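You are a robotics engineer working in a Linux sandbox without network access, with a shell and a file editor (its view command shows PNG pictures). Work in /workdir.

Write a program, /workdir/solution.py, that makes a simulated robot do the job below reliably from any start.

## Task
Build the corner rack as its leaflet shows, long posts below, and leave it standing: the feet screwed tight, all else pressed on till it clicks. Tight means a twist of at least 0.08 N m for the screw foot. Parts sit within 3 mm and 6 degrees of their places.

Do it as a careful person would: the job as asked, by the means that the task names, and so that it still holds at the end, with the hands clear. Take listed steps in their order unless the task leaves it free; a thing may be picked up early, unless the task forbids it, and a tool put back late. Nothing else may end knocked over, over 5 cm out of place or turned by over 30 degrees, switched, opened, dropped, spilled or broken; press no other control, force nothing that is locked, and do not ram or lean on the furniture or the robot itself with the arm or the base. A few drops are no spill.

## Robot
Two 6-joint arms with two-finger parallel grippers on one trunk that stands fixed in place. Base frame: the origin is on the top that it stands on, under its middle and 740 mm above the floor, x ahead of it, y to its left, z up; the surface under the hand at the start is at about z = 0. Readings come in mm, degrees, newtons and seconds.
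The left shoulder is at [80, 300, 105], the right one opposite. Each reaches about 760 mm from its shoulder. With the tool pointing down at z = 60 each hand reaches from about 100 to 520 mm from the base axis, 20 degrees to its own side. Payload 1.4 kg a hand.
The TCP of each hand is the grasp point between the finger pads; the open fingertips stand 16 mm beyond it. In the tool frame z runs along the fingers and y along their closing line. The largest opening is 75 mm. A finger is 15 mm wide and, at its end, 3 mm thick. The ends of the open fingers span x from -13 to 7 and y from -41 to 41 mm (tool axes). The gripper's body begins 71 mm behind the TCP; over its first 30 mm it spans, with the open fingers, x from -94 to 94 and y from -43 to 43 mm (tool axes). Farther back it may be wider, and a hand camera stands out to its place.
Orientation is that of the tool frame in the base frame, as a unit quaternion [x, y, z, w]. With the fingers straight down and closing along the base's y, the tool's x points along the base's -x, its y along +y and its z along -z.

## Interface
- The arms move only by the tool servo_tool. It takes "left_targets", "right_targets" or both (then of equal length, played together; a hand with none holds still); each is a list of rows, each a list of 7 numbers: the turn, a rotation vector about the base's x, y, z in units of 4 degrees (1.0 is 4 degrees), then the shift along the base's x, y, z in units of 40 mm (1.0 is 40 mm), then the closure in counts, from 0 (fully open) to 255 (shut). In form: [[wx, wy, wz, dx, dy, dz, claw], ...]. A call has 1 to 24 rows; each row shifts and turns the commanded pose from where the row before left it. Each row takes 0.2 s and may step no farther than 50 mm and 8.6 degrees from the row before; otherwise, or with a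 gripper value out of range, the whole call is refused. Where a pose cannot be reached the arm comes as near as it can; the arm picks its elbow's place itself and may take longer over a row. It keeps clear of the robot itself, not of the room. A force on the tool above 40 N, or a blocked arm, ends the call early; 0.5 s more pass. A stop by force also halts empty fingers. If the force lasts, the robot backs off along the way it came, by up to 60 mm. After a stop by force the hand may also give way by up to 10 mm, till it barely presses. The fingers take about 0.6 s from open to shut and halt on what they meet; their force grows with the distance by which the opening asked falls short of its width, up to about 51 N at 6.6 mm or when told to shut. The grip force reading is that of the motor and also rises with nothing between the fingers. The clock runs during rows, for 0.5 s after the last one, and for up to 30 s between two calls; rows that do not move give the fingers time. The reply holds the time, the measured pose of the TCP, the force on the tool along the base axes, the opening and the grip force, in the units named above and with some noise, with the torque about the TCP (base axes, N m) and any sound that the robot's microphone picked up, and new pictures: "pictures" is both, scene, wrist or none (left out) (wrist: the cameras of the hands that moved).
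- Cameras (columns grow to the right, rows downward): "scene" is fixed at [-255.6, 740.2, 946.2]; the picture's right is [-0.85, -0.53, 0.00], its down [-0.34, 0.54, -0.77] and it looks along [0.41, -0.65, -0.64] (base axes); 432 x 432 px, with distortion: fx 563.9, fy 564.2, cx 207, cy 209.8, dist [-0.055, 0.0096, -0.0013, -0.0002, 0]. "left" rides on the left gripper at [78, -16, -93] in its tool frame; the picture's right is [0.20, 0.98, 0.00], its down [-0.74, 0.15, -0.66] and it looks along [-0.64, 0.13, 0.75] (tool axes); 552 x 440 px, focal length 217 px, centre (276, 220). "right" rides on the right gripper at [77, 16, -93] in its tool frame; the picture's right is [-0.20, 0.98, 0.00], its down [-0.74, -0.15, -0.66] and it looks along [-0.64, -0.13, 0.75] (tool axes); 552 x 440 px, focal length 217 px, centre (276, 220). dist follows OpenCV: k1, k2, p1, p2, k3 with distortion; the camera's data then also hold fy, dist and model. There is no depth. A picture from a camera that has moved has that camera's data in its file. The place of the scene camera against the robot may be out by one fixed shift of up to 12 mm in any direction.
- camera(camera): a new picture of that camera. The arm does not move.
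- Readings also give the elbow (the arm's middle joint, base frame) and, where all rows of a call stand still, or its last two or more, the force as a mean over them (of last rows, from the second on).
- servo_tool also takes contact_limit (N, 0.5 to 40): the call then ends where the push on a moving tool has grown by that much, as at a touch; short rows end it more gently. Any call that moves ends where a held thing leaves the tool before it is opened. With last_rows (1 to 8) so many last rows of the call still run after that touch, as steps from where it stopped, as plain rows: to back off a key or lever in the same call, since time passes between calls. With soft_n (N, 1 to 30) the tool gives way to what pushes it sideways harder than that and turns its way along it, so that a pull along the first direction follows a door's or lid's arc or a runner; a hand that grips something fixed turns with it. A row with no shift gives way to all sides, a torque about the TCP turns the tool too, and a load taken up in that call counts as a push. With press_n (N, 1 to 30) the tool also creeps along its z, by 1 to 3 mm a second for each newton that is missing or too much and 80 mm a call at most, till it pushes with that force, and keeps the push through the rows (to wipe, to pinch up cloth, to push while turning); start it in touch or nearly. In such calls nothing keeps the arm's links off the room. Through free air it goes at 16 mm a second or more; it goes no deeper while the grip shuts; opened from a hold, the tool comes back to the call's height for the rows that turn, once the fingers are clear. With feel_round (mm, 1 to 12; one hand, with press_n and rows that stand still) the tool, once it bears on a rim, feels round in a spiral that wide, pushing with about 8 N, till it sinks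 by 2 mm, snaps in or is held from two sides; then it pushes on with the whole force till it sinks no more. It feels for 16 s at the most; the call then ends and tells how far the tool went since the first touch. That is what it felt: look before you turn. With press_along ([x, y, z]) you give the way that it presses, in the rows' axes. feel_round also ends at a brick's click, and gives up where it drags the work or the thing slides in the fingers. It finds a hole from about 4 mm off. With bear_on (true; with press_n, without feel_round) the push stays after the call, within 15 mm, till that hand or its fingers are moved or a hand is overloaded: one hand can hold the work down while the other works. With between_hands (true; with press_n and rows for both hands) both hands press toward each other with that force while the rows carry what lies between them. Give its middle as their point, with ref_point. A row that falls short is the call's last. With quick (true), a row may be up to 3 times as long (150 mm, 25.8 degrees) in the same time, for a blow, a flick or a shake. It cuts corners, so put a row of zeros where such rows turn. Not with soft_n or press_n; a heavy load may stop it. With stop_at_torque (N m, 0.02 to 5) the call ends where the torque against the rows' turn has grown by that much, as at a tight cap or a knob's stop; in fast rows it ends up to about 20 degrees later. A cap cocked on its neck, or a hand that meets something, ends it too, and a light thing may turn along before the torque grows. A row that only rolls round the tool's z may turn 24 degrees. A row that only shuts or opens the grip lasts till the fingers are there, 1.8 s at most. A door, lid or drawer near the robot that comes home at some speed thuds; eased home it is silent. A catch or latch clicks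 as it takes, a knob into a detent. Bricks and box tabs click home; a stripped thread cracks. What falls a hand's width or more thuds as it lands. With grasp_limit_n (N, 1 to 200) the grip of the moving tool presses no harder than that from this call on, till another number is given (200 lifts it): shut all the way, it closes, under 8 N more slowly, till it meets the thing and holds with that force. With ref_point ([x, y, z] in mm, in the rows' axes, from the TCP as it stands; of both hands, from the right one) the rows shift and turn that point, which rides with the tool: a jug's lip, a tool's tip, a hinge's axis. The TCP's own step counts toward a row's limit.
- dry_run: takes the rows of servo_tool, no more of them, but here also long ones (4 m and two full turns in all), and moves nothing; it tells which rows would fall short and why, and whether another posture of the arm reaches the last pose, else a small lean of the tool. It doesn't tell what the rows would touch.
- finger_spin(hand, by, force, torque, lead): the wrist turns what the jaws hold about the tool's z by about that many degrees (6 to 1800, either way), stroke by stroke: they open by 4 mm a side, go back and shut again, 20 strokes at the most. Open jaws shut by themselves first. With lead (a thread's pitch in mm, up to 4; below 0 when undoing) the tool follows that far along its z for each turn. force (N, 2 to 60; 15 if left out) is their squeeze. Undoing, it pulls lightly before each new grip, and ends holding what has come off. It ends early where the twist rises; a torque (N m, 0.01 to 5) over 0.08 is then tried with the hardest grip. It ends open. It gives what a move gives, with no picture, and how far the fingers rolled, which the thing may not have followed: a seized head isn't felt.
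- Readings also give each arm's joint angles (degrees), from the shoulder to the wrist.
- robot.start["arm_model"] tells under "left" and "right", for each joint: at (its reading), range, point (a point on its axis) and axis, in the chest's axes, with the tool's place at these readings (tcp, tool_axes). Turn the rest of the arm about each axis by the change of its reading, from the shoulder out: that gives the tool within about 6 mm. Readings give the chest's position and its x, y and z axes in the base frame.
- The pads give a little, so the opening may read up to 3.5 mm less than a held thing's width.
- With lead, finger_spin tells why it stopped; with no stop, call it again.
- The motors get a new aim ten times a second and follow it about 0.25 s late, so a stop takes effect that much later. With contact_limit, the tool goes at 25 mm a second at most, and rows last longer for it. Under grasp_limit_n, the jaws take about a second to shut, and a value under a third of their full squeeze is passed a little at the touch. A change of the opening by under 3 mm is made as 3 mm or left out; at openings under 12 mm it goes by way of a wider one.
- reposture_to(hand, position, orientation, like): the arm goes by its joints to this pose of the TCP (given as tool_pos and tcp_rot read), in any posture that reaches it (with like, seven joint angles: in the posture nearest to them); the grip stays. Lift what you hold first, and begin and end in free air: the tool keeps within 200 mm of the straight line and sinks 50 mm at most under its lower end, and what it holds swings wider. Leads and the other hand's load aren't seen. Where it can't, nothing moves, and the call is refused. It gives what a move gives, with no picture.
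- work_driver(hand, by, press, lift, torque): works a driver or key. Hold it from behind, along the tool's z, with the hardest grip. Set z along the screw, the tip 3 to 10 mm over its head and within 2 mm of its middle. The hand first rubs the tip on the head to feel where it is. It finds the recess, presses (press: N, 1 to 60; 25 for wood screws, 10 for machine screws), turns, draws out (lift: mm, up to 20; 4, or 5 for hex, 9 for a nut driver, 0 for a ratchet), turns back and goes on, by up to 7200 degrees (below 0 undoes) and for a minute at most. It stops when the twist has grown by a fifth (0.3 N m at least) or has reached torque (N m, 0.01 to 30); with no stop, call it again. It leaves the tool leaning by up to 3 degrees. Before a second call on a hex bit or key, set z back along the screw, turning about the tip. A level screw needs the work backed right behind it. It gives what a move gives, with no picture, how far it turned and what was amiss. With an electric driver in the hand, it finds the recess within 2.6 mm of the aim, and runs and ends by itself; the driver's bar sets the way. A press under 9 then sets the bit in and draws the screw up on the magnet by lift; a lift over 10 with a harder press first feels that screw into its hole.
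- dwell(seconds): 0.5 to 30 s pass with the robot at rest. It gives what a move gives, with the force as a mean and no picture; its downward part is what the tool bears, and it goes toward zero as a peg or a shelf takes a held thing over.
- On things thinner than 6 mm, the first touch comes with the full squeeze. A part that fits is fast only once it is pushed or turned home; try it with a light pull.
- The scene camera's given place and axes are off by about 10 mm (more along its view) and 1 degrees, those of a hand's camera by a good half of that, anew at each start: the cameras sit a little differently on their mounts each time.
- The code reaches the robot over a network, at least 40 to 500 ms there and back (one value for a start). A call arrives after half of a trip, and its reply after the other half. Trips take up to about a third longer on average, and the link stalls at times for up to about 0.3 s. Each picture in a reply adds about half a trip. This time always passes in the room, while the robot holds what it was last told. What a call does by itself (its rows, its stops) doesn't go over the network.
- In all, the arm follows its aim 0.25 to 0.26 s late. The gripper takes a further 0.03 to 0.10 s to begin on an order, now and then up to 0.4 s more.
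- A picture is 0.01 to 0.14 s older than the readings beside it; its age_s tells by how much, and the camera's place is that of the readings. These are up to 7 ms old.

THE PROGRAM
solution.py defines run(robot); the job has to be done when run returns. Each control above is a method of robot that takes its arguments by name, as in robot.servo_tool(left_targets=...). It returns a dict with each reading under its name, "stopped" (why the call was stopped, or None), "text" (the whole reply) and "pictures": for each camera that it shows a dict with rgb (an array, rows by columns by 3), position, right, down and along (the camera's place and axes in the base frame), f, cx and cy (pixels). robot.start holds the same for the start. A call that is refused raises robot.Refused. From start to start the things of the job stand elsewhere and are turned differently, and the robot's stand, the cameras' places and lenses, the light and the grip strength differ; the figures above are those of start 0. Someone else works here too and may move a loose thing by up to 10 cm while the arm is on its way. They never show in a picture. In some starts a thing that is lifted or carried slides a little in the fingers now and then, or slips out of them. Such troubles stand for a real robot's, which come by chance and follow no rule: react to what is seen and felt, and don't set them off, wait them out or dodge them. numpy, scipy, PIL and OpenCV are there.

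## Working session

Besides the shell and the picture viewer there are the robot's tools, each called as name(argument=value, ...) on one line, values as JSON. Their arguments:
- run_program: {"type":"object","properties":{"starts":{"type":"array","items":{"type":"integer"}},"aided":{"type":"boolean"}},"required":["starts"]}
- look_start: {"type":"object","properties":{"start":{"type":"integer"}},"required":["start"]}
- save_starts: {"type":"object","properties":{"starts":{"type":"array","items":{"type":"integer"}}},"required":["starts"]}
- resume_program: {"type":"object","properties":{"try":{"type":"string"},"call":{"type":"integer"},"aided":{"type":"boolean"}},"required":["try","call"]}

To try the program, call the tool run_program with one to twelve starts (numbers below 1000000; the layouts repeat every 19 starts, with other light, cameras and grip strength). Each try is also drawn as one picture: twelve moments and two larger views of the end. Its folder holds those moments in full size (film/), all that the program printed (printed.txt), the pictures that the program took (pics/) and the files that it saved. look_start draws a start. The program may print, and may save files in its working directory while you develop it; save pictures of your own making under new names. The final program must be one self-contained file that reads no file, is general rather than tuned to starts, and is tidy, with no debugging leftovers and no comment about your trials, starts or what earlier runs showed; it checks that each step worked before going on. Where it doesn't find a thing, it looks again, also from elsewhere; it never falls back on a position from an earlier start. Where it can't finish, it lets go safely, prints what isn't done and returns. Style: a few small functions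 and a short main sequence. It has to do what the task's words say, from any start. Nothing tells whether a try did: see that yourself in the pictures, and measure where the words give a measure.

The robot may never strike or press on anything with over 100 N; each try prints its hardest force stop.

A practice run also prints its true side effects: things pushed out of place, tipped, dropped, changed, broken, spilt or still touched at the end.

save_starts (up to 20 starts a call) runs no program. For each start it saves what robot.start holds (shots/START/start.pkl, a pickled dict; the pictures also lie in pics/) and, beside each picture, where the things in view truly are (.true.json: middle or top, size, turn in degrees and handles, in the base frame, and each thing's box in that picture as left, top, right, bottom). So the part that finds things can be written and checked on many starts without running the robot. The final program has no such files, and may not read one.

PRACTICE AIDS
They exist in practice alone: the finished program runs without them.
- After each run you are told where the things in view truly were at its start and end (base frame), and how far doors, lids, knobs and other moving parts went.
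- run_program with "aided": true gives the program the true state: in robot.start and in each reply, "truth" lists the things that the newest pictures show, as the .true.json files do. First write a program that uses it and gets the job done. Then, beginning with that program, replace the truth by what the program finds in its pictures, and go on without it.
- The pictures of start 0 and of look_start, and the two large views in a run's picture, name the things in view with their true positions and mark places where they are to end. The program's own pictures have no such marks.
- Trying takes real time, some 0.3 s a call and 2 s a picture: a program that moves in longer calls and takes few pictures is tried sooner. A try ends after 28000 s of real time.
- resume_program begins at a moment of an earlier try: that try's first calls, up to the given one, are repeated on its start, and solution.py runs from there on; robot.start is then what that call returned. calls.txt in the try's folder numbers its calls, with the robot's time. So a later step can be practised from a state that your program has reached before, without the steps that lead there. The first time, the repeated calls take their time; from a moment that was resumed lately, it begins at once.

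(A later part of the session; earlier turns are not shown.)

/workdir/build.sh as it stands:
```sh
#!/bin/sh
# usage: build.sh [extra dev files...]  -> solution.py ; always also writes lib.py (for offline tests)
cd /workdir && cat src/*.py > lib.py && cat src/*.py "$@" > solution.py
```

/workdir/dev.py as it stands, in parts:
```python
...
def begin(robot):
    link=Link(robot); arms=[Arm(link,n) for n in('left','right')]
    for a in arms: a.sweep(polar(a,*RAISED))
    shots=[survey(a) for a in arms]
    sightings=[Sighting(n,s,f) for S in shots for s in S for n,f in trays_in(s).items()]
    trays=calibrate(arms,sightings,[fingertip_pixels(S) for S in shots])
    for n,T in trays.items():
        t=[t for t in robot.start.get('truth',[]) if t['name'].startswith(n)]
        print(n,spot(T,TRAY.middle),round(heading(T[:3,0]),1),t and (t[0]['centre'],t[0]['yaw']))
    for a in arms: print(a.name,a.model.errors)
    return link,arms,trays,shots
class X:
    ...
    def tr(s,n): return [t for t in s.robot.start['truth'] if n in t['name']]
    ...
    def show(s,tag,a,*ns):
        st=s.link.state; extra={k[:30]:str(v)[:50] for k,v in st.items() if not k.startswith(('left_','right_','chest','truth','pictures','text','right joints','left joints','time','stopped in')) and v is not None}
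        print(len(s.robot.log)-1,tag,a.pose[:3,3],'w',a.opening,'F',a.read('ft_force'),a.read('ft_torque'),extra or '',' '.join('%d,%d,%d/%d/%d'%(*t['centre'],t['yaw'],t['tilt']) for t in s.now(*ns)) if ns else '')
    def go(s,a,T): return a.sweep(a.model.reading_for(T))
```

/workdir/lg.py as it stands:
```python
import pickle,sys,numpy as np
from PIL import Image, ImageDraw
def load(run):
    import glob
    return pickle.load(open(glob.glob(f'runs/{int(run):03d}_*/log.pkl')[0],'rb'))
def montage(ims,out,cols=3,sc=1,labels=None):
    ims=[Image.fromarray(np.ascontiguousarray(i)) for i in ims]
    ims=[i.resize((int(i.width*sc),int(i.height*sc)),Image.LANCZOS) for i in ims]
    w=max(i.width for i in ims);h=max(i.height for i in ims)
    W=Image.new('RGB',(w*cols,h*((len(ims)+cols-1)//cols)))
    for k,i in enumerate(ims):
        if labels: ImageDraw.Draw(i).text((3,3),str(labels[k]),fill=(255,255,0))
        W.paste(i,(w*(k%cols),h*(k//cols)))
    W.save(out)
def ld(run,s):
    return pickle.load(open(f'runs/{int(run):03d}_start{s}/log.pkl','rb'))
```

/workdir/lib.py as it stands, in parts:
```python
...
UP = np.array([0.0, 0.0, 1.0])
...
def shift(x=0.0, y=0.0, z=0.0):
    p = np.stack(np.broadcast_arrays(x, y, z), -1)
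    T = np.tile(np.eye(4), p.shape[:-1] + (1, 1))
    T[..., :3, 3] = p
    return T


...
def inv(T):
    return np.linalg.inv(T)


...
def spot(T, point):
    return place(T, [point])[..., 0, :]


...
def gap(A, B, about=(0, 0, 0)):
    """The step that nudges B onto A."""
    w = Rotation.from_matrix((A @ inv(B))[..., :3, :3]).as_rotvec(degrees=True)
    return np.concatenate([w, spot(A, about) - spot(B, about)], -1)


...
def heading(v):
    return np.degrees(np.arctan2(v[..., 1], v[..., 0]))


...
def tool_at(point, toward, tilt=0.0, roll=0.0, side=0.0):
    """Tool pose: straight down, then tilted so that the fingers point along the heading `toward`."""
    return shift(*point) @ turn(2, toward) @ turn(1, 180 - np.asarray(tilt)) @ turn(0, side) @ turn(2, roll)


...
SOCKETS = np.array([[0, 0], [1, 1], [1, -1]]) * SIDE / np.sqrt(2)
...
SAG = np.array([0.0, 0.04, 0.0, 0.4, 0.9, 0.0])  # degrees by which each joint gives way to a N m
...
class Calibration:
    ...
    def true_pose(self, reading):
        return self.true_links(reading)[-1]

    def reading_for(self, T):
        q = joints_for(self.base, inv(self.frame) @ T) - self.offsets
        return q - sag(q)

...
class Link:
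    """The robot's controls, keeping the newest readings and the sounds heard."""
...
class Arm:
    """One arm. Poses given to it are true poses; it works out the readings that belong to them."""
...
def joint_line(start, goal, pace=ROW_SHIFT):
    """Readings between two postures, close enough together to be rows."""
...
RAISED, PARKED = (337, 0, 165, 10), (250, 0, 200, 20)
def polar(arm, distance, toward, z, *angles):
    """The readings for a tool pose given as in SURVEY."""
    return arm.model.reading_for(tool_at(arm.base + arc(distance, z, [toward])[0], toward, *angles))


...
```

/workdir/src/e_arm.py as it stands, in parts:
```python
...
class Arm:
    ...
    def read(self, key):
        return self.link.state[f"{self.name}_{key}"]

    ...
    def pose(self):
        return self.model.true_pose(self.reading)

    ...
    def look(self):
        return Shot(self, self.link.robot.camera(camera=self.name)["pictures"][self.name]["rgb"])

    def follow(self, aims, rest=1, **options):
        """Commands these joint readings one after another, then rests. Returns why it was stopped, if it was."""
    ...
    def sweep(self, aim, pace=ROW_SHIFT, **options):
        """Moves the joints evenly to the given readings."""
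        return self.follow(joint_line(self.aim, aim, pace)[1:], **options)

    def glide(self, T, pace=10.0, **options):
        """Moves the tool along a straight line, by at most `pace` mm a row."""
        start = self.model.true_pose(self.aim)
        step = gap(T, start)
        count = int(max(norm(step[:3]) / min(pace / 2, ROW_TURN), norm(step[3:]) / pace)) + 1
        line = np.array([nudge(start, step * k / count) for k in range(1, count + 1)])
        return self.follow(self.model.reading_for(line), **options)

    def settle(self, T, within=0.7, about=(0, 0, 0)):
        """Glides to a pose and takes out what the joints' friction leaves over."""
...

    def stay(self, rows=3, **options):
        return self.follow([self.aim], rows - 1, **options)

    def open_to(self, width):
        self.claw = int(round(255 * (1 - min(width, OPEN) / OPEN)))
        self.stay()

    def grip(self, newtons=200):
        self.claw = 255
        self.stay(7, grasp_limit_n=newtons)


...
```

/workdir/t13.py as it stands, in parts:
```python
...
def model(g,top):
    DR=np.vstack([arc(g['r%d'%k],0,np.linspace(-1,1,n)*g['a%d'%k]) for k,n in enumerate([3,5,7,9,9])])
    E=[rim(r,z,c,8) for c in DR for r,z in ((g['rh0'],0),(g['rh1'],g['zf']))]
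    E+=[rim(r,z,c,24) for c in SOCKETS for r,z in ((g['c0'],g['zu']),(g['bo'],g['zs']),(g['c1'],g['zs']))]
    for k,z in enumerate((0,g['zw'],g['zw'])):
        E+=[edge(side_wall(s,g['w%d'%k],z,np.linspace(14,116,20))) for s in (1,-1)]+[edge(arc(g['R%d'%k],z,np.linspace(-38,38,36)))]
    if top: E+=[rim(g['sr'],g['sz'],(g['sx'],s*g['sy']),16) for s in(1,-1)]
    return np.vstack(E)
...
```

```bash
cd /workdir && python - <<'EOF'
s=open('src/e_arm.py').read()
s=s.replace('''    def stay(self''','''    def leaning(self, T, force, point):
        """The aims with which the soft joints hold the tool at poses T while it pushes on a point with a force."""
        q = self.model.reading_for(T)
        moved = self.model.true_pose(q[..., None, :] + np.eye(6) * 0.01) @ inv(T)[..., None, :, :]
        levers = (spot(moved, point) - point) / np.radians(0.01) / 1000
        return q + (GIVE + SAG) * (levers @ force)

    def stay(self''')
s=s.replace("PLAY = ","GIVE = np.degrees(1 / np.array([80.0, 80, 80, 10, 10, 10]))  # degrees off its aim at which a joint gives one N m\nPLAY = ")
open('src/e_arm.py','w').write(s)
EOF
cat > x1.py <<'EOF'
def experiment(robot):
    x=X(robot); L,R=x.L,x.R; G=x.trays['grey']
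    f=np.array(x.tr('foot')[0]['centre']); az=heading(f-R.base)
    x.go(R,tool_at([f[0],f[1],135],az)); R.open_to(50)
    R.settle(tool_at([f[0],f[1],43],az)); R.grip(30)
    R.glide(tool_at([f[0],f[1],135],az))
    h=spot(G,[80,50,0]); al=heading(h-L.base)
    T=tool_at(h,al,42)@shift(8,0,-17)
    L.open_to(30); x.go(L,shift(z=80)@T); L.settle(shift(z=4)@T); x.show('left above',L)
    L.sweep(L.leaning(T,-8*UP,h),3,rest=3); x.show('left press',L,'grey')
    s=spot(G,[*SOCKETS[2],0]); az=heading(s-R.base)
    x.go(R,tool_at([s[0],s[1],135],az,5))
    at=lambda z,roll: tool_at([s[0],s[1],z],az,0,roll)
    R.settle(at(70,-60),.5); x.show('above',R); L.look()
    R.sweep(R.leaning(at(62,-60),-3*UP,s),2,rest=3); z=R.pose[2,3]; x.show('press',R,'foot')
    for k in range(24):
        R.follow(R.leaning(at(z,np.linspace(-60,60,25)),-3*UP,s)); lag=R.aim-R.reading; z=R.pose[2,3]
        x.show(f'turn {lag[5]:.2f}',R,'foot')
        if lag[5]>1.5 or k%6==0: L.look()
        R.sweep(R.model.reading_for(at(z,60))); R.open_to(38)
        R.follow(R.model.reading_for(at(z,np.linspace(60,-60,19)))); R.settle(at(z,-60),1); R.grip(12 if k<21 else 25)
        if R.opening<20: break
        R.sweep(R.leaning(at(z,-60),-3*UP,s),3)
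    x.show('left',L,'grey')
EOF
./build.sh dev.py x1.py; sed -i "s/print(len(s.robot.log)-1,tag/print(len(s.robot.log)-1,tag/; s/for t in s.now(\*ns)) if ns/for t in s.now(*ns) if t['centre'][2]!=23) if ns/" dev.py; ./build.sh dev.py x1.py
```

```text
(no output)
```

run_program(starts=[0], aided=true)

```text
start 0: the program ran to its end; ended at 575 s after 274 calls; force stops 0; side effects: rk low is still touched; picture: runs/015_start0/film.png
truly, at the start (base frame, mm): grey corner tray middle [407.0, -135.0, 15.0], turned 70.0 degrees; screw foot middle [270.0, -304.0, 23.0], turned -90.0 degrees; screw foot middle [270.0, -360.0, 23.0], turned -90.0 degrees; screw foot middle [270.0, -416.0, 23.0], turned -90.0 degrees; long post middle [438.0, -304.0, 59.0], turned -90.0 degrees; long post middle [438.0, -360.0, 59.0], turned -90.0 degrees; long post middle [438.0, -416.0, 59.0], turned -90.0 degrees; pink corner tray middle [267.0, 128.0, 15.0], turned -95.0 degrees; short post middle [382.0, -304.0, 43.0], turned -90.0 degrees; short post middle [382.0, -360.0, 43.0], turned -90.0 degrees; short post middle [382.0, -416.0, 43.0], turned -90.0 degrees; white corner tray middle [461.0, 124.0, 15.0], turned -92.0 degrees; post finial middle [545.0, -390.0, 11.0], turned 137.0 degrees; post finial middle [199.0, -200.0, 11.0], turned -10.0 degrees; post finial middle [218.0, -394.0, 11.0], turned -96.0 degrees; guard rail middle [451.0, -480.0, 4.0], turned 177.0 degrees
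truly, at the end (base frame, mm): grey corner tray middle [435.0, -139.0, 15.0], turned 85.0 degrees; screw foot middle [400.0, -227.0, 36.0], turned -22.0 degrees; screw foot middle [270.0, -360.0, 23.0], turned -90.0 degrees; screw foot middle [270.0, -416.0, 23.0], turned -90.0 degrees; long post middle [438.0, -304.0, 59.0], turned -90.0 degrees; long post middle [438.0, -360.0, 59.0], turned -90.0 degrees; long post middle [438.0, -416.0, 59.0], turned -90.0 degrees; pink corner tray middle [267.0, 128.0, 15.0], turned -95.0 degrees; short post middle [382.0, -304.0, 43.0], turned -90.0 degrees; short post middle [382.0, -360.0, 43.0], turned -90.0 degrees; short post middle [382.0, -416.0, 43.0], turned -90.0 degrees; white corner tray middle [461.0, 124.0, 15.0], turned -92.0 degrees; post finial middle [199.0, -200.0, 11.0], turned -10.0 degrees; post finial middle [218.0, -394.0, 11.0], turned -96.0 degrees; guard rail middle [451.0, -480.0, 4.0], turned 177.0 degrees; post block middle [375.0, -360.0, 11.0], turned -90.0 degrees
white [461.3 123.6  15. ] 178.3 ([461.0, 124.0, 15.0], -92.0)
grey [ 407.  -134.7   15. ] 160.3 ([407.0, -135.0, 15.0], 70.0)
pink [266.9 128.6  15. ] 174.6 ([267.0, 128.0, 15.0], -95.0)
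left [-0.   0.1  0.6 -0.2 -0.2 -3.4 -0.4  0.2  0.3 -5.1  6.9  5.5  0.2 -0.  -0.   0.3  0.   1.1]
right [  0.8  -0.1   0.2   0.6   2.3   0.3  -0.5  -0.3   0.4 -10.7 -10.1   9.1   0.1   0.3   0.   -0.3  -0.    1. ]
76 left above [399.2 -71.3  45.5] w 30.2 F [0.2, 2.0, 2.7] [-0.08, -0.03, -0.05]  
77 left press [397.4 -70.3  42.5] w 30.0 F [-1.3, 0.6, 10.5] [-0.05, -0.11, 0.11]  408,-136,15/70/180
85 above [ 350.9 -210.8   70.3] w 26.6 F [1.2, 0.3, 0.8] [0.0, 0.0, 0.02]  
87 press [ 352.9 -208.9   61.9] w 26.6 F [1.0, 1.6, 5.2] [0.03, 0.03, -0.01]  353,-209,44/-12/179
90 turn 0.95 [ 352.9 -209.2   61.8] w 26.6 F [0.2, 1.2, 2.9] [0.01, 0.04, 0.05]  353,-208,44/-130/179
104 turn 1.27 [ 352.4 -213.1   62. ] w 26.9 F [1.5, 1.0, 4.0] [0.05, -0.03, 0.03]  351,-212,42/109/180
115 turn 1.27 [ 352.2 -213.1   61.9] w 26.9 F [0.8, 0.4, 4.1] [0.0, -0.11, 0.07]  351,-212,42/-10/180
126 turn 1.11 [ 351.5 -213.1   61.2] w 26.9 F [-2.4, 1.3, 1.2] [-0.04, -0.04, 0.09]  350,-212,41/-130/180
140 turn 1.23 [ 351.2 -213.4   60.6] w 26.9 F [2.0, 0.1, 3.3] [0.01, -0.03, 0.04]  350,-212,40/111/180
153 turn 1.34 [ 351.1 -213.4   58. ] w 26.9 F [2.4, 1.5, 1.6] [-0.12, 0.02, 0.07]  350,-212,40/-8/180
167 turn 1.27 [ 350.5 -213.5   56.5] w 26.9 F [1.9, 1.7, 2.1] [-0.1, -0.03, 0.07]  350,-212,39/-127/180
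181 turn 1.13 [ 350.3 -213.5   55.2] w 26.9 F [2.2, 1.8, 2.8] [-0.08, 0.07, 0.07]  350,-212,39/116/180
195 turn 1.33 [ 349.  -212.7   52.7] w 26.6 F [1.9, 2.3, 2.0] [-0.05, -0.02, 0.06]  350,-212,38/1/180
207 turn 1.40 [ 350.1 -213.6   50.4] w 26.9 F [-3.4, 0.3, 0.8] [0.0, -0.03, 0.06]  350,-213,38/-112/180
221 turn 1.64 [ 349.6 -213.5   47.3] w 27.4 F [2.0, 2.0, 2.0] [-0.09, 0.08, 0.08]  350,-213,37/138/180
236 turn 2.18 [ 348.4 -213.    45.8] w 26.9 F [1.0, 2.0, 2.3] [0.1, -0.09, 0.08]  350,-213,36/32/180
251 turn 2.78 [ 348.3 -216.8   46. ] w 26.6 F [3.4, 3.3, 3.6] [-0.06, -0.03, 0.12]  349,-216,36/-57/180
265 turn 0.00 [ 341.2 -208.3   45.6] w 0.6 F [-0.4, 1.1, -0.1] [0.03, -0.01, 0.01] {'stopped': 'stopped in row 24 (right hand): the held thing lef'} 376,-229,36/-25/180
273 left [398.1 -75.3  46.5] w 30.2 F [0.5, 0.7, 0.1] [-0.03, 0.0, 0.01]  435,-139,15/85/180
```

```bash
cd /workdir && python - <<'EOF'
s=open('x1.py').read()
a=s.index('    for k in range(24)')
s=s[:a]+'''    tight=0
    for k in range(26):
        stop=R.follow(R.leaning(at(z,np.linspace(-60,60,19)),-3*UP*(k<2),s),rest=2); lag=R.aim-R.reading
        if k>11 or stop: x.show(f'turn {k} {lag[5]:.2f}',R,'foot','grey')
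        tight+=lag[5]>2
        if tight or k%6==0: L.look()
        if tight>3 or stop: break
        R.sweep(R.model.reading_for(at(z,60))-np.eye(6)[5]*max(lag[5]-1,0)); R.open_to(38); z=52
        R.follow(R.model.reading_for(at(z,np.linspace(60,-60,19)))); R.grip([8,12,20,30][tight])
        if R.opening<20: break
    R.open_to(40); R.glide(shift(z=40)@R.pose); L.look(); x.show('left',L,'grey','foot'); print(x.link.sounds)
'''
open('x1.py','w').write(s)
EOF
./build.sh dev.py x1.py
```

```text
(no output)
```

run_program(starts=[0], aided=true)

```text
start 0: the program ran to its end; ended at 538 s after 211 calls; force stops 1, the hardest at 40 N; side effects: none; picture: runs/016_start0/film.png
truly, at the start (base frame, mm): grey corner tray middle [407.0, -135.0, 15.0], turned 70.0 degrees; screw foot middle [270.0, -304.0, 23.0], turned -90.0 degrees; screw foot middle [270.0, -360.0, 23.0], turned -90.0 degrees; screw foot middle [270.0, -416.0, 23.0], turned -90.0 degrees; long post middle [438.0, -304.0, 59.0], turned -90.0 degrees; long post middle [438.0, -360.0, 59.0], turned -90.0 degrees; long post middle [438.0, -416.0, 59.0], turned -90.0 degrees; pink corner tray middle [267.0, 128.0, 15.0], turned -95.0 degrees; short post middle [382.0, -304.0, 43.0], turned -90.0 degrees; short post middle [382.0, -360.0, 43.0], turned -90.0 degrees; short post middle [382.0, -416.0, 43.0], turned -90.0 degrees; white corner tray middle [461.0, 124.0, 15.0], turned -92.0 degrees; post finial middle [545.0, -390.0, 11.0], turned 137.0 degrees; post finial middle [199.0, -200.0, 11.0], turned -10.0 degrees; post finial middle [218.0, -394.0, 11.0], turned -96.0 degrees; guard rail middle [451.0, -480.0, 4.0], turned 177.0 degrees
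truly, at the end (base frame, mm): grey corner tray middle [465.0, -217.0, 15.0], turned 18.0 degrees; screw foot middle [371.0, -218.0, 32.0], turned 176.0 degrees; screw foot middle [271.0, -363.0, 23.0], turned -92.0 degrees; screw foot middle [269.0, -419.0, 23.0], turned -92.0 degrees; long post middle [440.0, -314.0, 59.0], turned -91.0 degrees; long post middle [438.0, -370.0, 59.0], turned -91.0 degrees; long post middle [436.0, -425.0, 59.0], turned -92.0 degrees; pink corner tray middle [267.0, 128.0, 15.0], turned -95.0 degrees; short post middle [384.0, -312.0, 43.0], turned -92.0 degrees; short post middle [382.0, -368.0, 43.0], turned -92.0 degrees; short post middle [380.0, -424.0, 43.0], turned -92.0 degrees; white corner tray middle [461.0, 124.0, 15.0], turned -92.0 degrees; post finial middle [199.0, -200.0, 11.0], turned -10.0 degrees; post finial middle [218.0, -394.0, 11.0], turned -96.0 degrees; guard rail middle [451.0, -480.0, 4.0], turned 177.0 degrees; post block middle [375.0, -368.0, 11.0], turned -92.0 degrees
grey [ 407.1 -134.8   15. ] 160.3 ([407.0, -135.0, 15.0], 70.0)
white [461.4 123.7  15. ] 178.3 ([461.0, 124.0, 15.0], -92.0)
pink [266.8 128.6  15. ] 174.6 ([267.0, 128.0, 15.0], -95.0)
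left [-0.   0.2  0.   0.3 -0.1 -3.2 -0.5  0.1  0.  -5.   6.5  5.4  0.1  0.  -0.   0.3 -0.1  0.6]
right [  0.8  -0.1  -0.1   0.9   2.3   0.3  -0.6  -0.4   0.3 -10.5 -10.4   9.1   0.1   0.3   0.   -0.3   0.1   1. ]
80 left above [398.2 -71.6  45. ] w 30.2 F [0.3, 0.2, 4.6] [-0.05, 0.03, -0.01]  
82 left press [396.6 -70.5  42.4] w 30.2 F [1.5, -1.7, 11.2] [-0.01, -0.05, 0.14]  408,-136,15/70/180
90 above [ 351.4 -211.2   70.6] w 26.6 F [-0.1, 0.5, 0.6] [0.01, 0.02, 0.0]  
92 press [ 352.4 -208.4   64.7] w 26.6 F [1.9, 0.2, 6.1] [0.03, 0.09, 0.03]  352,-210,44/-12/179
156 turn 12 0.39 [ 350.6 -209.9   50.6] w 26.9 F [1.6, 1.6, 0.3] [0.04, 0.02, 0.06] {'stops so far': '1, the hardest at 40 N'} 446,-206,16/20/179 352,-211,37/-122/179
163 turn 13 0.56 [ 350.7 -210.3   50.7] w 26.9 F [2.2, 0.3, 0.0] [-0.04, -0.01, 0.05] {'stops so far': '1, the hardest at 40 N'} 447,-207,15/20/180 353,-212,36/119/180
169 turn 14 0.33 [ 350.9 -209.8   50.7] w 26.9 F [3.8, 1.3, 0.3] [0.08, 0.0, 0.04] {'stops so far': '1, the hardest at 40 N'} 447,-207,15/20/180 353,-211,36/0/180
175 turn 15 0.38 [ 350.3 -210.2   50.7] w 26.6 F [-2.0, 0.9, -0.6] [0.01, 0.04, 0.0] {'stops so far': '1, the hardest at 40 N'} 447,-207,15/20/180 352,-212,35/-119/180
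181 turn 16 0.45 [ 351.7 -210.1   51. ] w 26.6 F [1.8, 0.3, -0.1] [0.04, -0.06, 0.04] {'stops so far': '1, the hardest at 40 N'} 448,-207,15/20/180 353,-212,34/122/180
187 turn 17 0.21 [ 351.4 -209.9   51. ] w 26.6 F [2.6, -0.1, -1.1] [0.03, 0.03, 0.07] {'stops so far': '1, the hardest at 40 N'} 448,-207,15/20/180 354,-212,34/3/180
193 turn 18 0.38 [ 351.5 -209.9   50.7] w 26.6 F [2.5, 1.7, 0.1] [0.02, -0.09, 0.02] {'stops so far': '1, the hardest at 40 N'} 448,-207,15/20/180 354,-212,33/-116/180
200 turn 19 0.97 [ 350.7 -203.    51.5] w 27.2 F [2.1, 1.9, 0.4] [0.05, -0.01, 0.18] {'stops so far': '1, the hardest at 40 N'} 451,-214,17/13/179 357,-207,33/170/179
206 turn 20 0.00 [ 345.3 -208.7   53.7] w 0.6 F [-0.2, -0.6, -0.7] [0.02, 0.03, -0.02] {'stopped': 'stopped in row 16 (right hand): the held thing lef', 'stops so far': '1, the hardest at 40 N'} 465,-217,15/18/180 371,-218,32/176/180
210 left [396.5 -71.4  43.7] w 30.2 F [-0.9, -0.7, -1.3] [-0.01, -0.03, 0.03] {'stops so far': '1, the hardest at 40 N'} 465,-217,15/18/180 371,-218,32/176/180
[]
```

```bash
cd /workdir && python -c "
from lg import *
np.set_printoptions(precision=1,suppress=True,linewidth=200)
L=ld(16,0)
for i in list(range(88,156))+list(range(196,208)):
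    r=L[i]
    if r['call']=='camera' or not(r['stopped'] or i<104 or i>195): continue
    print(i,round(r['time']),len(r['kw']['right_targets']),r['right_tool_pos'],r['right_gripper_width'],r['right_ft_force'],'L',r['left_tool_pos'],r['left_ft_force'],r['stopped'])
I=[i for i,r in enumerate(L) if i>64 and r['call']=='camera' and 'left' in r['pictures']]; print(I)
montage([L[i]['pictures']['left']['rgb'][::-1,::-1] for i in I[:6]],'v/m.png',3,.8,I)
"
```

```text
88 178 2 [348.9, -209.4, 67.7] 26.6 [-1.5, -0.1, -1.5] L [397.9, -74.0, 46.5] [0.4, -1.3, 11.5] None
89 180 2 [349.8, -209.2, 68.7] 26.6 [-2.1, 0.0, -1.4] L [397.9, -74.0, 46.5] [0.3, -0.8, 10.9] None
90 181 2 [350.0, -209.5, 68.6] 26.6 [-0.1, 0.5, 0.6] L [397.9, -74.0, 46.5] [1.4, -1.0, 11.7] None
92 185 10 [351.0, -206.7, 62.7] 26.6 [1.9, 0.2, 6.1] L [397.3, -74.1, 46.4] [-0.8, 1.9, 10.6] None
94 191 21 [352.0, -208.1, 65.6] 26.6 [2.2, 0.8, 3.1] L [397.3, -74.1, 46.4] [-0.1, 1.2, 10.1] None
96 193 2 [350.9, -208.9, 65.6] 26.6 [0.8, -0.9, -0.5] L [402.5, -77.2, 52.3] [0.4, -0.7, 0.3] stopped in row 2 (left hand): the force on the tool passed its limit at 40 N (the readings are from after the stop); the commanded pose is now the measured one
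97 195 3 [351.1, -209.0, 65.6] 37.8 [0.2, 0.1, 0.2] L [400.8, -75.8, 51.0] [0.3, -0.2, 1.2] None
98 200 20 [349.6, -210.6, 48.8] 37.8 [1.8, 0.0, 0.1] L [400.7, -75.7, 50.8] [0.3, 0.5, 0.7] None
99 203 7 [349.4, -210.7, 49.2] 27.4 [2.4, -0.4, 0.7] L [400.1, -75.4, 50.3] [-0.8, 0.1, 0.2] None
100 208 21 [351.8, -208.4, 51.1] 27.4 [1.3, 1.1, 3.6] L [400.1, -75.5, 50.3] [-0.2, 1.5, -0.1] None
101 210 2 [350.6, -208.7, 51.5] 27.4 [0.6, 0.4, -0.9] L [400.1, -75.6, 50.3] [-1.0, -0.1, 0.2] None
102 212 3 [349.7, -209.8, 51.7] 38.4 [-1.8, -0.1, 0.1] L [400.0, -75.6, 50.3] [-0.5, 0.2, -0.5] None
103 216 20 [348.2, -212.0, 48.0] 38.4 [2.0, -0.1, 1.1] L [400.0, -75.6, 50.3] [-0.8, 0.1, 0.2] None
196 499 2 [351.3, -208.9, 51.6] 26.6 [0.7, 1.3, 0.0] L [398.1, -75.0, 47.8] [-0.1, 0.0, -0.2] None
197 501 3 [350.6, -209.4, 51.7] 37.5 [1.3, 0.0, 0.3] L [398.1, -75.0, 47.8] [0.8, 0.4, 0.7] None
198 506 20 [349.2, -212.2, 48.5] 37.5 [3.6, 0.1, 1.0] L [398.1, -75.0, 47.8] [-0.4, 0.2, 0.1] None
199 509 7 [349.4, -211.2, 48.8] 26.6 [1.3, 0.5, -0.3] L [398.1, -75.0, 47.8] [0.2, -0.7, 0.0] None
200 515 21 [350.5, -202.0, 52.5] 27.2 [2.1, 1.9, 0.4] L [398.1, -75.0, 47.8] [0.2, 0.3, -0.2] None
202 517 2 [350.5, -202.1, 52.5] 27.2 [1.6, 2.4, 0.1] L [398.1, -75.0, 47.8] [0.2, -0.3, 0.0] None
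203 518 3 [351.0, -208.7, 51.7] 38.1 [1.2, -0.7, -0.2] L [398.1, -75.0, 47.8] [-0.6, 0.3, 0.2] None
204 524 20 [349.3, -211.9, 48.7] 38.1 [2.0, 0.3, 0.0] L [398.0, -74.8, 47.8] [-0.6, 0.0, -0.4] None
205 527 7 [348.5, -212.0, 48.0] 27.2 [1.6, 0.3, 0.3] L [398.1, -74.8, 47.8] [0.0, -0.1, -0.2] None
206 532 21 [344.9, -207.5, 54.1] 0.6 [-0.2, -0.6, -0.7] L [398.1, -74.9, 47.9] [0.0, -0.7, -0.5] stopped in row 16 (right hand): the held thing left the tool; the commanded pose is now the measured one
[91, 95, 126, 158, 195, 210]
```

View /workdir/v/m.png

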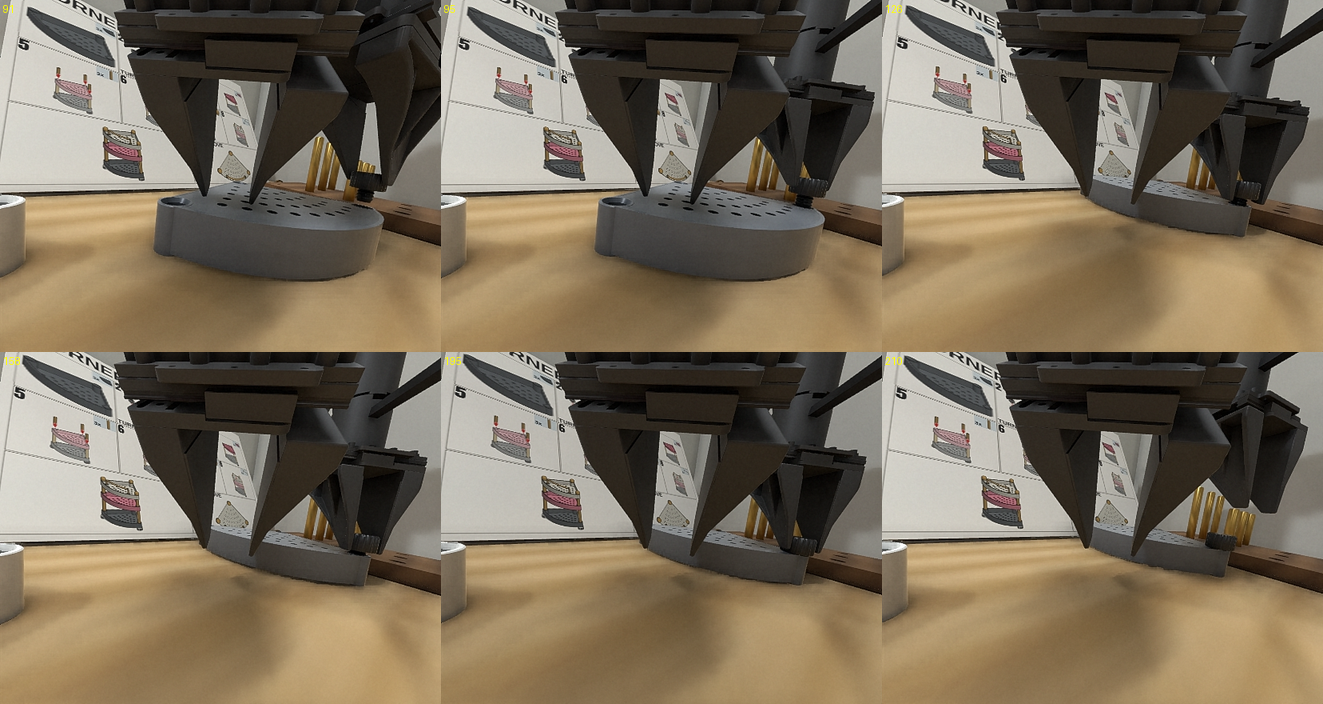

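```bash
cd /workdir && python - <<'EOF'
s=open('x1.py').read()
a=s.index('    tight=0')
s=s[:a]+'''    grips=[5]*21+[7,10,14,20,30,50,50]
    for k in range(28):
        stop=R.follow(R.leaning(at(z,np.linspace(-60,60 if k<21 else -30,19)),-3*UP*(k<2),s),rest=3); lag=R.aim-R.reading
        if k>16 or stop: x.show(f'turn {k} {grips[k]} {R.read("grip_force")} {lag[5]:.2f}',R,'foot','grey')
        if stop and k>20: break
        R.claw=125; R.stay(); z=52
        if L.read('ft_force')[2]<4: L.aim=L.reading; L.sweep(L.leaning(T,-12*UP,h),3,rest=3); x.show('left again',L,'grey')
        if k==27: break
        R.follow(R.model.reading_for(at(z,np.linspace(60 if k<21 else -30,-60,19)))); R.grip(grips[k+1])
        if R.opening<20: break
    R.open_to(40); R.glide(shift(z=40)@R.pose); L.look(); x.show('left',L,'grey','foot'); print(x.link.sounds)
'''
s=s.replace("L.open_to(30)","L.open_to(60)").replace("-8*UP","-12*UP").replace("[80,50,0]","[75,30,0]")
open('x1.py','w').write(s)
s=open('dev.py').read()
a=s.index("    for n,T in trays.items():"); b=s.index("    return link,arms")
s=s[:a]+s[b:]
open('dev.py','w').write(s.replace("'time','stopped in')","'time','stopped in','stops so')"))
EOF
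./build.sh dev.py x1.py
```

```text
(no output)
```

run_program(starts=[0], aided=true)

```text
start 0: the program ran to its end; ended at 222 s after 104 calls; force stops 0; side effects: rk low is still touched; picture: runs/017_start0/film.png
truly, at the start (base frame, mm): grey corner tray middle [407.0, -135.0, 15.0], turned 70.0 degrees; screw foot middle [270.0, -304.0, 23.0], turned -90.0 degrees; screw foot middle [270.0, -360.0, 23.0], turned -90.0 degrees; screw foot middle [270.0, -416.0, 23.0], turned -90.0 degrees; long post middle [438.0, -304.0, 59.0], turned -90.0 degrees; long post middle [438.0, -360.0, 59.0], turned -90.0 degrees; long post middle [438.0, -416.0, 59.0], turned -90.0 degrees; pink corner tray middle [267.0, 128.0, 15.0], turned -95.0 degrees; short post middle [382.0, -304.0, 43.0], turned -90.0 degrees; short post middle [382.0, -360.0, 43.0], turned -90.0 degrees; short post middle [382.0, -416.0, 43.0], turned -90.0 degrees; white corner tray middle [461.0, 124.0, 15.0], turned -92.0 degrees; post finial middle [545.0, -390.0, 11.0], turned 137.0 degrees; post finial middle [199.0, -200.0, 11.0], turned -10.0 degrees; post finial middle [218.0, -394.0, 11.0], turned -96.0 degrees; guard rail middle [451.0, -480.0, 4.0], turned 177.0 degrees
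truly, at the end (base frame, mm): grey corner tray middle [390.0, -138.0, 15.0], turned 68.0 degrees; screw foot middle [350.0, -246.0, 14.0], turned -15.0 degrees; screw foot middle [270.0, -360.0, 23.0], turned -90.0 degrees; screw foot middle [270.0, -416.0, 23.0], turned -90.0 degrees; long post middle [438.0, -304.0, 59.0], turned -90.0 degrees; long post middle [438.0, -360.0, 59.0], turned -90.0 degrees; long post middle [438.0, -416.0, 59.0], turned -90.0 degrees; pink corner tray middle [267.0, 128.0, 15.0], turned -95.0 degrees; short post middle [382.0, -304.0, 43.0], turned -90.0 degrees; short post middle [382.0, -360.0, 43.0], turned -90.0 degrees; short post middle [382.0, -416.0, 43.0], turned -90.0 degrees; white corner tray middle [461.0, 124.0, 15.0], turned -92.0 degrees; post finial middle [545.0, -390.0, 11.0], turned 137.0 degrees; post finial middle [199.0, -200.0, 11.0], turned -10.0 degrees; post finial middle [218.0, -394.0, 11.0], turned -96.0 degrees; guard rail middle [451.0, -480.0, 4.0], turned 177.0 degrees
80 left above [396.3 -91.3  45.3] w 59.9 F [3.3, -1.4, 3.8] [0.02, 0.08, -0.01]  
82 left press [399.1 -92.8  48.3] w 59.9 F [0.6, 0.9, 1.1] [-0.07, -0.07, -0.01] {'stopped': 'stopped in row 16 (left hand): the arm was blocked'} 407,-136,15/69/180
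90 above [ 399.4 -215.4  104.4] w 26.6 F [8.7, -11.3, 20.0] [2.41, 0.84, -0.72]  
92 press [ 402.5 -214.3  103.8] w 26.6 F [6.1, -12.1, 20.2] [2.29, 0.7, -0.26]  
97 left again [390.1 -87.1  40.3] w 59.9 F [1.0, 0.0, 18.2] [0.09, -0.13, 0.13]  403,-135,15/68/180
103 left [377.4 -89.4  41.2] w 60.2 F [-4.6, 4.5, 18.9] [-0.46, -0.55, -0.11]  390,-138,15/68/180 350,-246,14/-15/90
[]
```

```bash
cd /workdir && python -c "
from lg import *
np.set_printoptions(precision=1,suppress=True,linewidth=200)
for run,I in ((16,[80,82]),(17,[80,82,95,96,97,98])):
  L=ld(run,0)
  for i in I:
    r=L[i]
    if 'left_targets' not in r['kw']: continue
    rows=np.array(r['kw']['left_targets']); print(run,i,len(rows),rows[:,:6].sum(0)*[4,4,4,40,40,40],r['left_tool_pos'],r['left_ft_force'],r['stopped'])
L=ld(17,0)
for i in range(83,93):
    r=L[i]
    if 'right_targets' in r['kw']: print(i,len(r['kw']['right_targets']),np.array(r['kw']['right_targets'])[:,:6].sum(0)*[4,4,4,40,40,40],r['right_tool_pos'],r['right_ft_force'],r['stopped'])
"
```

```text
16 80 2 [ 0.4  0.3  0.1 -1.5  1.7 -1.9] [399.6, -75.0, 49.2] [0.3, 0.2, 4.6] None
16 82 1 [0. 0. 0. 0. 0. 0.] [398.1, -74.0, 46.6] [1.5, -1.7, 11.2] None
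17 80 2 [ 0.4  0.4  0.  -1.4  1.6 -1.1] [397.7, -95.3, 49.9] [3.3, -1.4, 3.8] None
17 82 16 [  4.6   5.1  -1.5 -20.1  20.9 -21.3] [400.6, -96.8, 53.0] [0.6, 0.9, 1.1] stopped in row 16 (left hand): the arm was blocked (hand on something outside); the commanded pose is now the measured one
17 96 24 [  9.2   8.6  -0.8 -31.   30.7 -53.6] [393.5, -92.9, 47.9] [-2.0, 2.3, 8.4] None
17 97 24 [  8.    7.5  -0.6 -30.6  31.1 -37.8] [391.5, -91.3, 44.8] [1.0, 0.0, 18.2] None
84 6 [ 0.8 -5.  18.1 80.1 92.7 -0.1] [349.2, -210.2, 131.8] [-2.4, -0.5, -2.3] None
85 14 [ -3.4   1.5  59.9  -1.6   0.1 -66.4] [401.4, -215.0, 104.9] [6.1, -9.8, 16.3] None
86 2 [ -0.1   5.5   2.7 -19.8   1.4 -10.7] [399.6, -214.6, 102.8] [8.5, -11.6, 20.1] None
87 2 [-0. -0. -0.  0.  0.  0.] [399.7, -214.6, 102.8] [8.7, -11.9, 20.0] None
88 2 [-0. -0. -0.  0.  0.  0.] [399.7, -214.5, 102.8] [8.0, -10.9, 19.3] None
89 2 [-0. -0. -0.  0.  0.  0.] [399.7, -214.5, 102.8] [8.1, -11.4, 20.6] None
90 2 [-0. -0. -0.  0.  0.  0.] [399.7, -214.5, 102.8] [8.7, -11.3, 20.0] None
92 14 [ 1.5 -5.1 -2.2 20.9  2.9 -2.6] [402.8, -213.4, 102.3] [6.1, -12.1, 20.2] None
```

View /workdir/runs/017_start0/film.png

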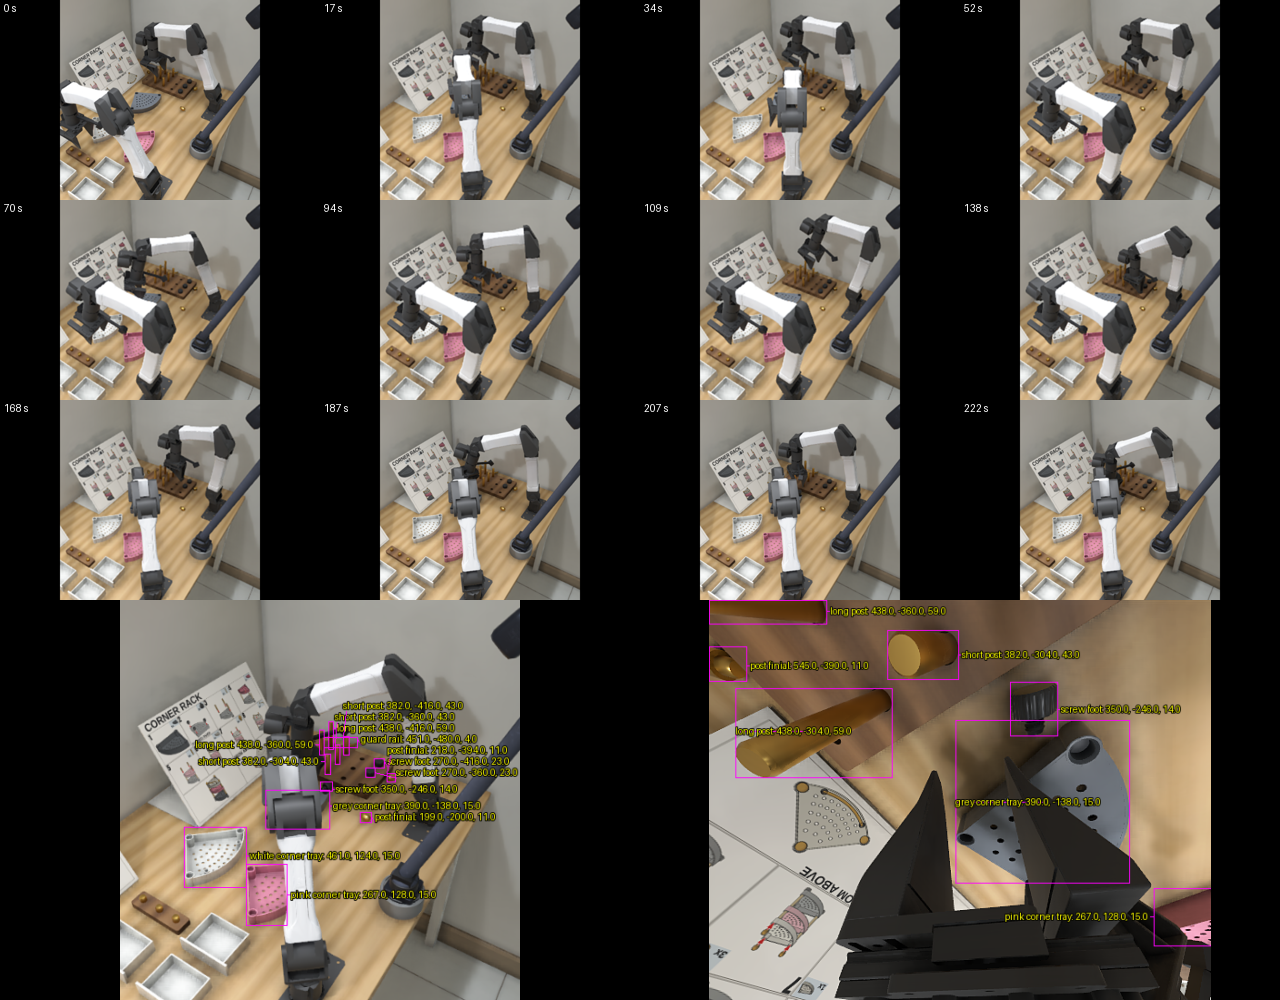

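```bash
cd /workdir
cat > x2.py <<'EOF'
def experiment(robot):
    link=Link(robot); L,R=[Arm(link,n) for n in('left','right')]
    R.sweep(polar(R,*RAISED)); R.claw=255
    P=np.array([290,-20,0.]); az=heading(P-R.base)
    for tilt in (0,35):
      T=tool_at(P,az,tilt)@shift(-6*(tilt>0),0,-17)
      R.sweep(R.model.reading_for(shift(z=80)@T))
      for pace,chunk,opt in ((1.5,24,{}),(3,24,{}),(3,6,{}),(3,3,{}),(8,24,{}),(8,2,{}),(3,24,dict(soft_n=30))):
        R.settle(shift(z=12)@T); R.glide(shift(z=-3)@T,3); U=R.pose; p=spot(U,[6*(tilt>0),0,17])
        Q=joint_line(R.aim,R.leaning(U,-25*UP,p),pace)[1:]; stop=None
        for k in range(0,len(Q),chunk):
            stop=R.follow(Q[k:k+chunk],rest=0,**opt)
            if stop: break
        if not stop: stop=R.stay(6)
        print(tilt,pace,chunk,opt,len(Q),k,stop and stop[:60],R.read('ft_force'),gap(R.pose,U))
        R.sweep(R.model.reading_for(U),8)
      R.glide(shift(z=80)@T)
EOF
./build.sh dev.py x2.py
```

```text
(no output)
```

run_program(starts=[0], aided=true)

```text
start 0: the program ran to its end; ended at 423 s after 192 calls; force stops 0; side effects: none; picture: runs/018_start0/film.png
truly, at the start (base frame, mm): grey corner tray middle [407.0, -135.0, 15.0], turned 70.0 degrees; screw foot middle [270.0, -304.0, 23.0], turned -90.0 degrees; screw foot middle [270.0, -360.0, 23.0], turned -90.0 degrees; screw foot middle [270.0, -416.0, 23.0], turned -90.0 degrees; long post middle [438.0, -304.0, 59.0], turned -90.0 degrees; long post middle [438.0, -360.0, 59.0], turned -90.0 degrees; long post middle [438.0, -416.0, 59.0], turned -90.0 degrees; pink corner tray middle [267.0, 128.0, 15.0], turned -95.0 degrees; short post middle [382.0, -304.0, 43.0], turned -90.0 degrees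; short post middle [382.0, -360.0, 43.0], turned -90.0 degrees; short post middle [382.0, -416.0, 43.0], turned -90.0 degrees; white corner tray middle [461.0, 124.0, 15.0], turned -92.0 degrees; post finial middle [545.0, -390.0, 11.0], turned 137.0 degrees; post finial middle [199.0, -200.0, 11.0], turned -10.0 degrees; post finial middle [218.0, -394.0, 11.0], turned -96.0 degrees; guard rail middle [451.0, -480.0, 4.0], turned 177.0 degrees
truly, at the end (base frame, mm): grey corner tray middle [407.0, -135.0, 15.0], turned 70.0 degrees; screw foot middle [270.0, -304.0, 23.0], turned -90.0 degrees; screw foot middle [270.0, -360.0, 23.0], turned -90.0 degrees; screw foot middle [270.0, -416.0, 23.0], turned -90.0 degrees; long post middle [438.0, -360.0, 59.0], turned -90.0 degrees; pink corner tray middle [267.0, 128.0, 15.0], turned -95.0 degrees; white corner tray middle [461.0, 124.0, 15.0], turned -92.0 degrees; post finial middle [199.0, -200.0, 11.0], turned -10.0 degrees; post finial middle [218.0, -394.0, 11.0], turned -96.0 degrees; drawer knob middle [380.0, 320.0, 20.0], turned -90.0 degrees; drawer knob middle [430.0, 320.0, 20.0], turned -90.0 degrees; knob block middle [430.0, 320.0, 9.0], turned -90.0 degrees; drawer knob middle [480.0, 320.0, 20.0], turned -90.0 degrees; little drawer middle [270.0, 314.0, 19.0], turned -180.0 degrees; little drawer middle [425.0, 436.0, 19.0], turned -180.0 degrees; little drawer middle [270.0, 436.0, 19.0], turned -180.0 degrees
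0 1.5 24 {} 45 24 None [-0.5, -5.5, 23.2] [ 4.1  3.6  5.5  1.   2.3 -4.4]
0 3 24 {} 22 0 None [-1.7, -8.0, 22.3] [ 3.8  3.4  5.6  1.7  1.5 -4.7]
0 3 6 {} 23 18 None [-3.1, -8.2, 22.8] [ 3.8  3.7  5.6  1.4  1.4 -3.7]
0 3 3 {} 23 21 None [-0.9, -5.5, 23.6] [ 3.8  3.5  5.5  1.7  1.6 -3.1]
0 8 24 {} 9 0 None [-2.7, -8.8, 21.7] [ 3.8  3.5  5.8  1.6  2.4 -3.8]
0 8 2 {} 9 8 None [-0.4, -5.3, 23.1] [ 4.1  3.8  5.7  1.3  2.3 -3. ]
0 3 24 {'soft_n': 30} 23 0 None [-0.7, -5.4, 23.7] [ 3.5  3.3  5.7  1.3  1.5 -4.2]
35 1.5 24 {} 121 72 stopped in row 24 (right hand): the arm was blocked (hand on [-0.9, 1.0, 2.9] [-0.1 -0.2 -5.6  1.2  1.7  0.4]
35 3 24 {} 60 48 None [-2.4, 2.6, 33.0] [ -3.3   1.6  -5.9  -5.1  -7.4 -10.4]
35 3 6 {} 60 54 None [-3.0, 1.7, 32.7] [ -3.3   1.6  -5.7  -5.7  -7.2 -10.3]
35 3 3 {} 60 57 None [-3.6, 2.2, 33.0] [ -3.    1.8  -5.9  -5.8  -6.9 -10.5]
35 8 24 {} 23 0 None [-2.6, 1.8, 32.9] [ -2.8   1.9  -5.6  -6.2  -6.8 -10.7]
35 8 2 {} 23 22 None [-4.4, 2.2, 34.1] [ -2.8   2.   -5.5  -5.8  -7.3 -10.6]
35 3 24 {'soft_n': 30} 60 48 None [-3.4, 1.0, 35.4] [ -2.6   2.1  -5.5  -5.6  -6.8 -10.5]
```

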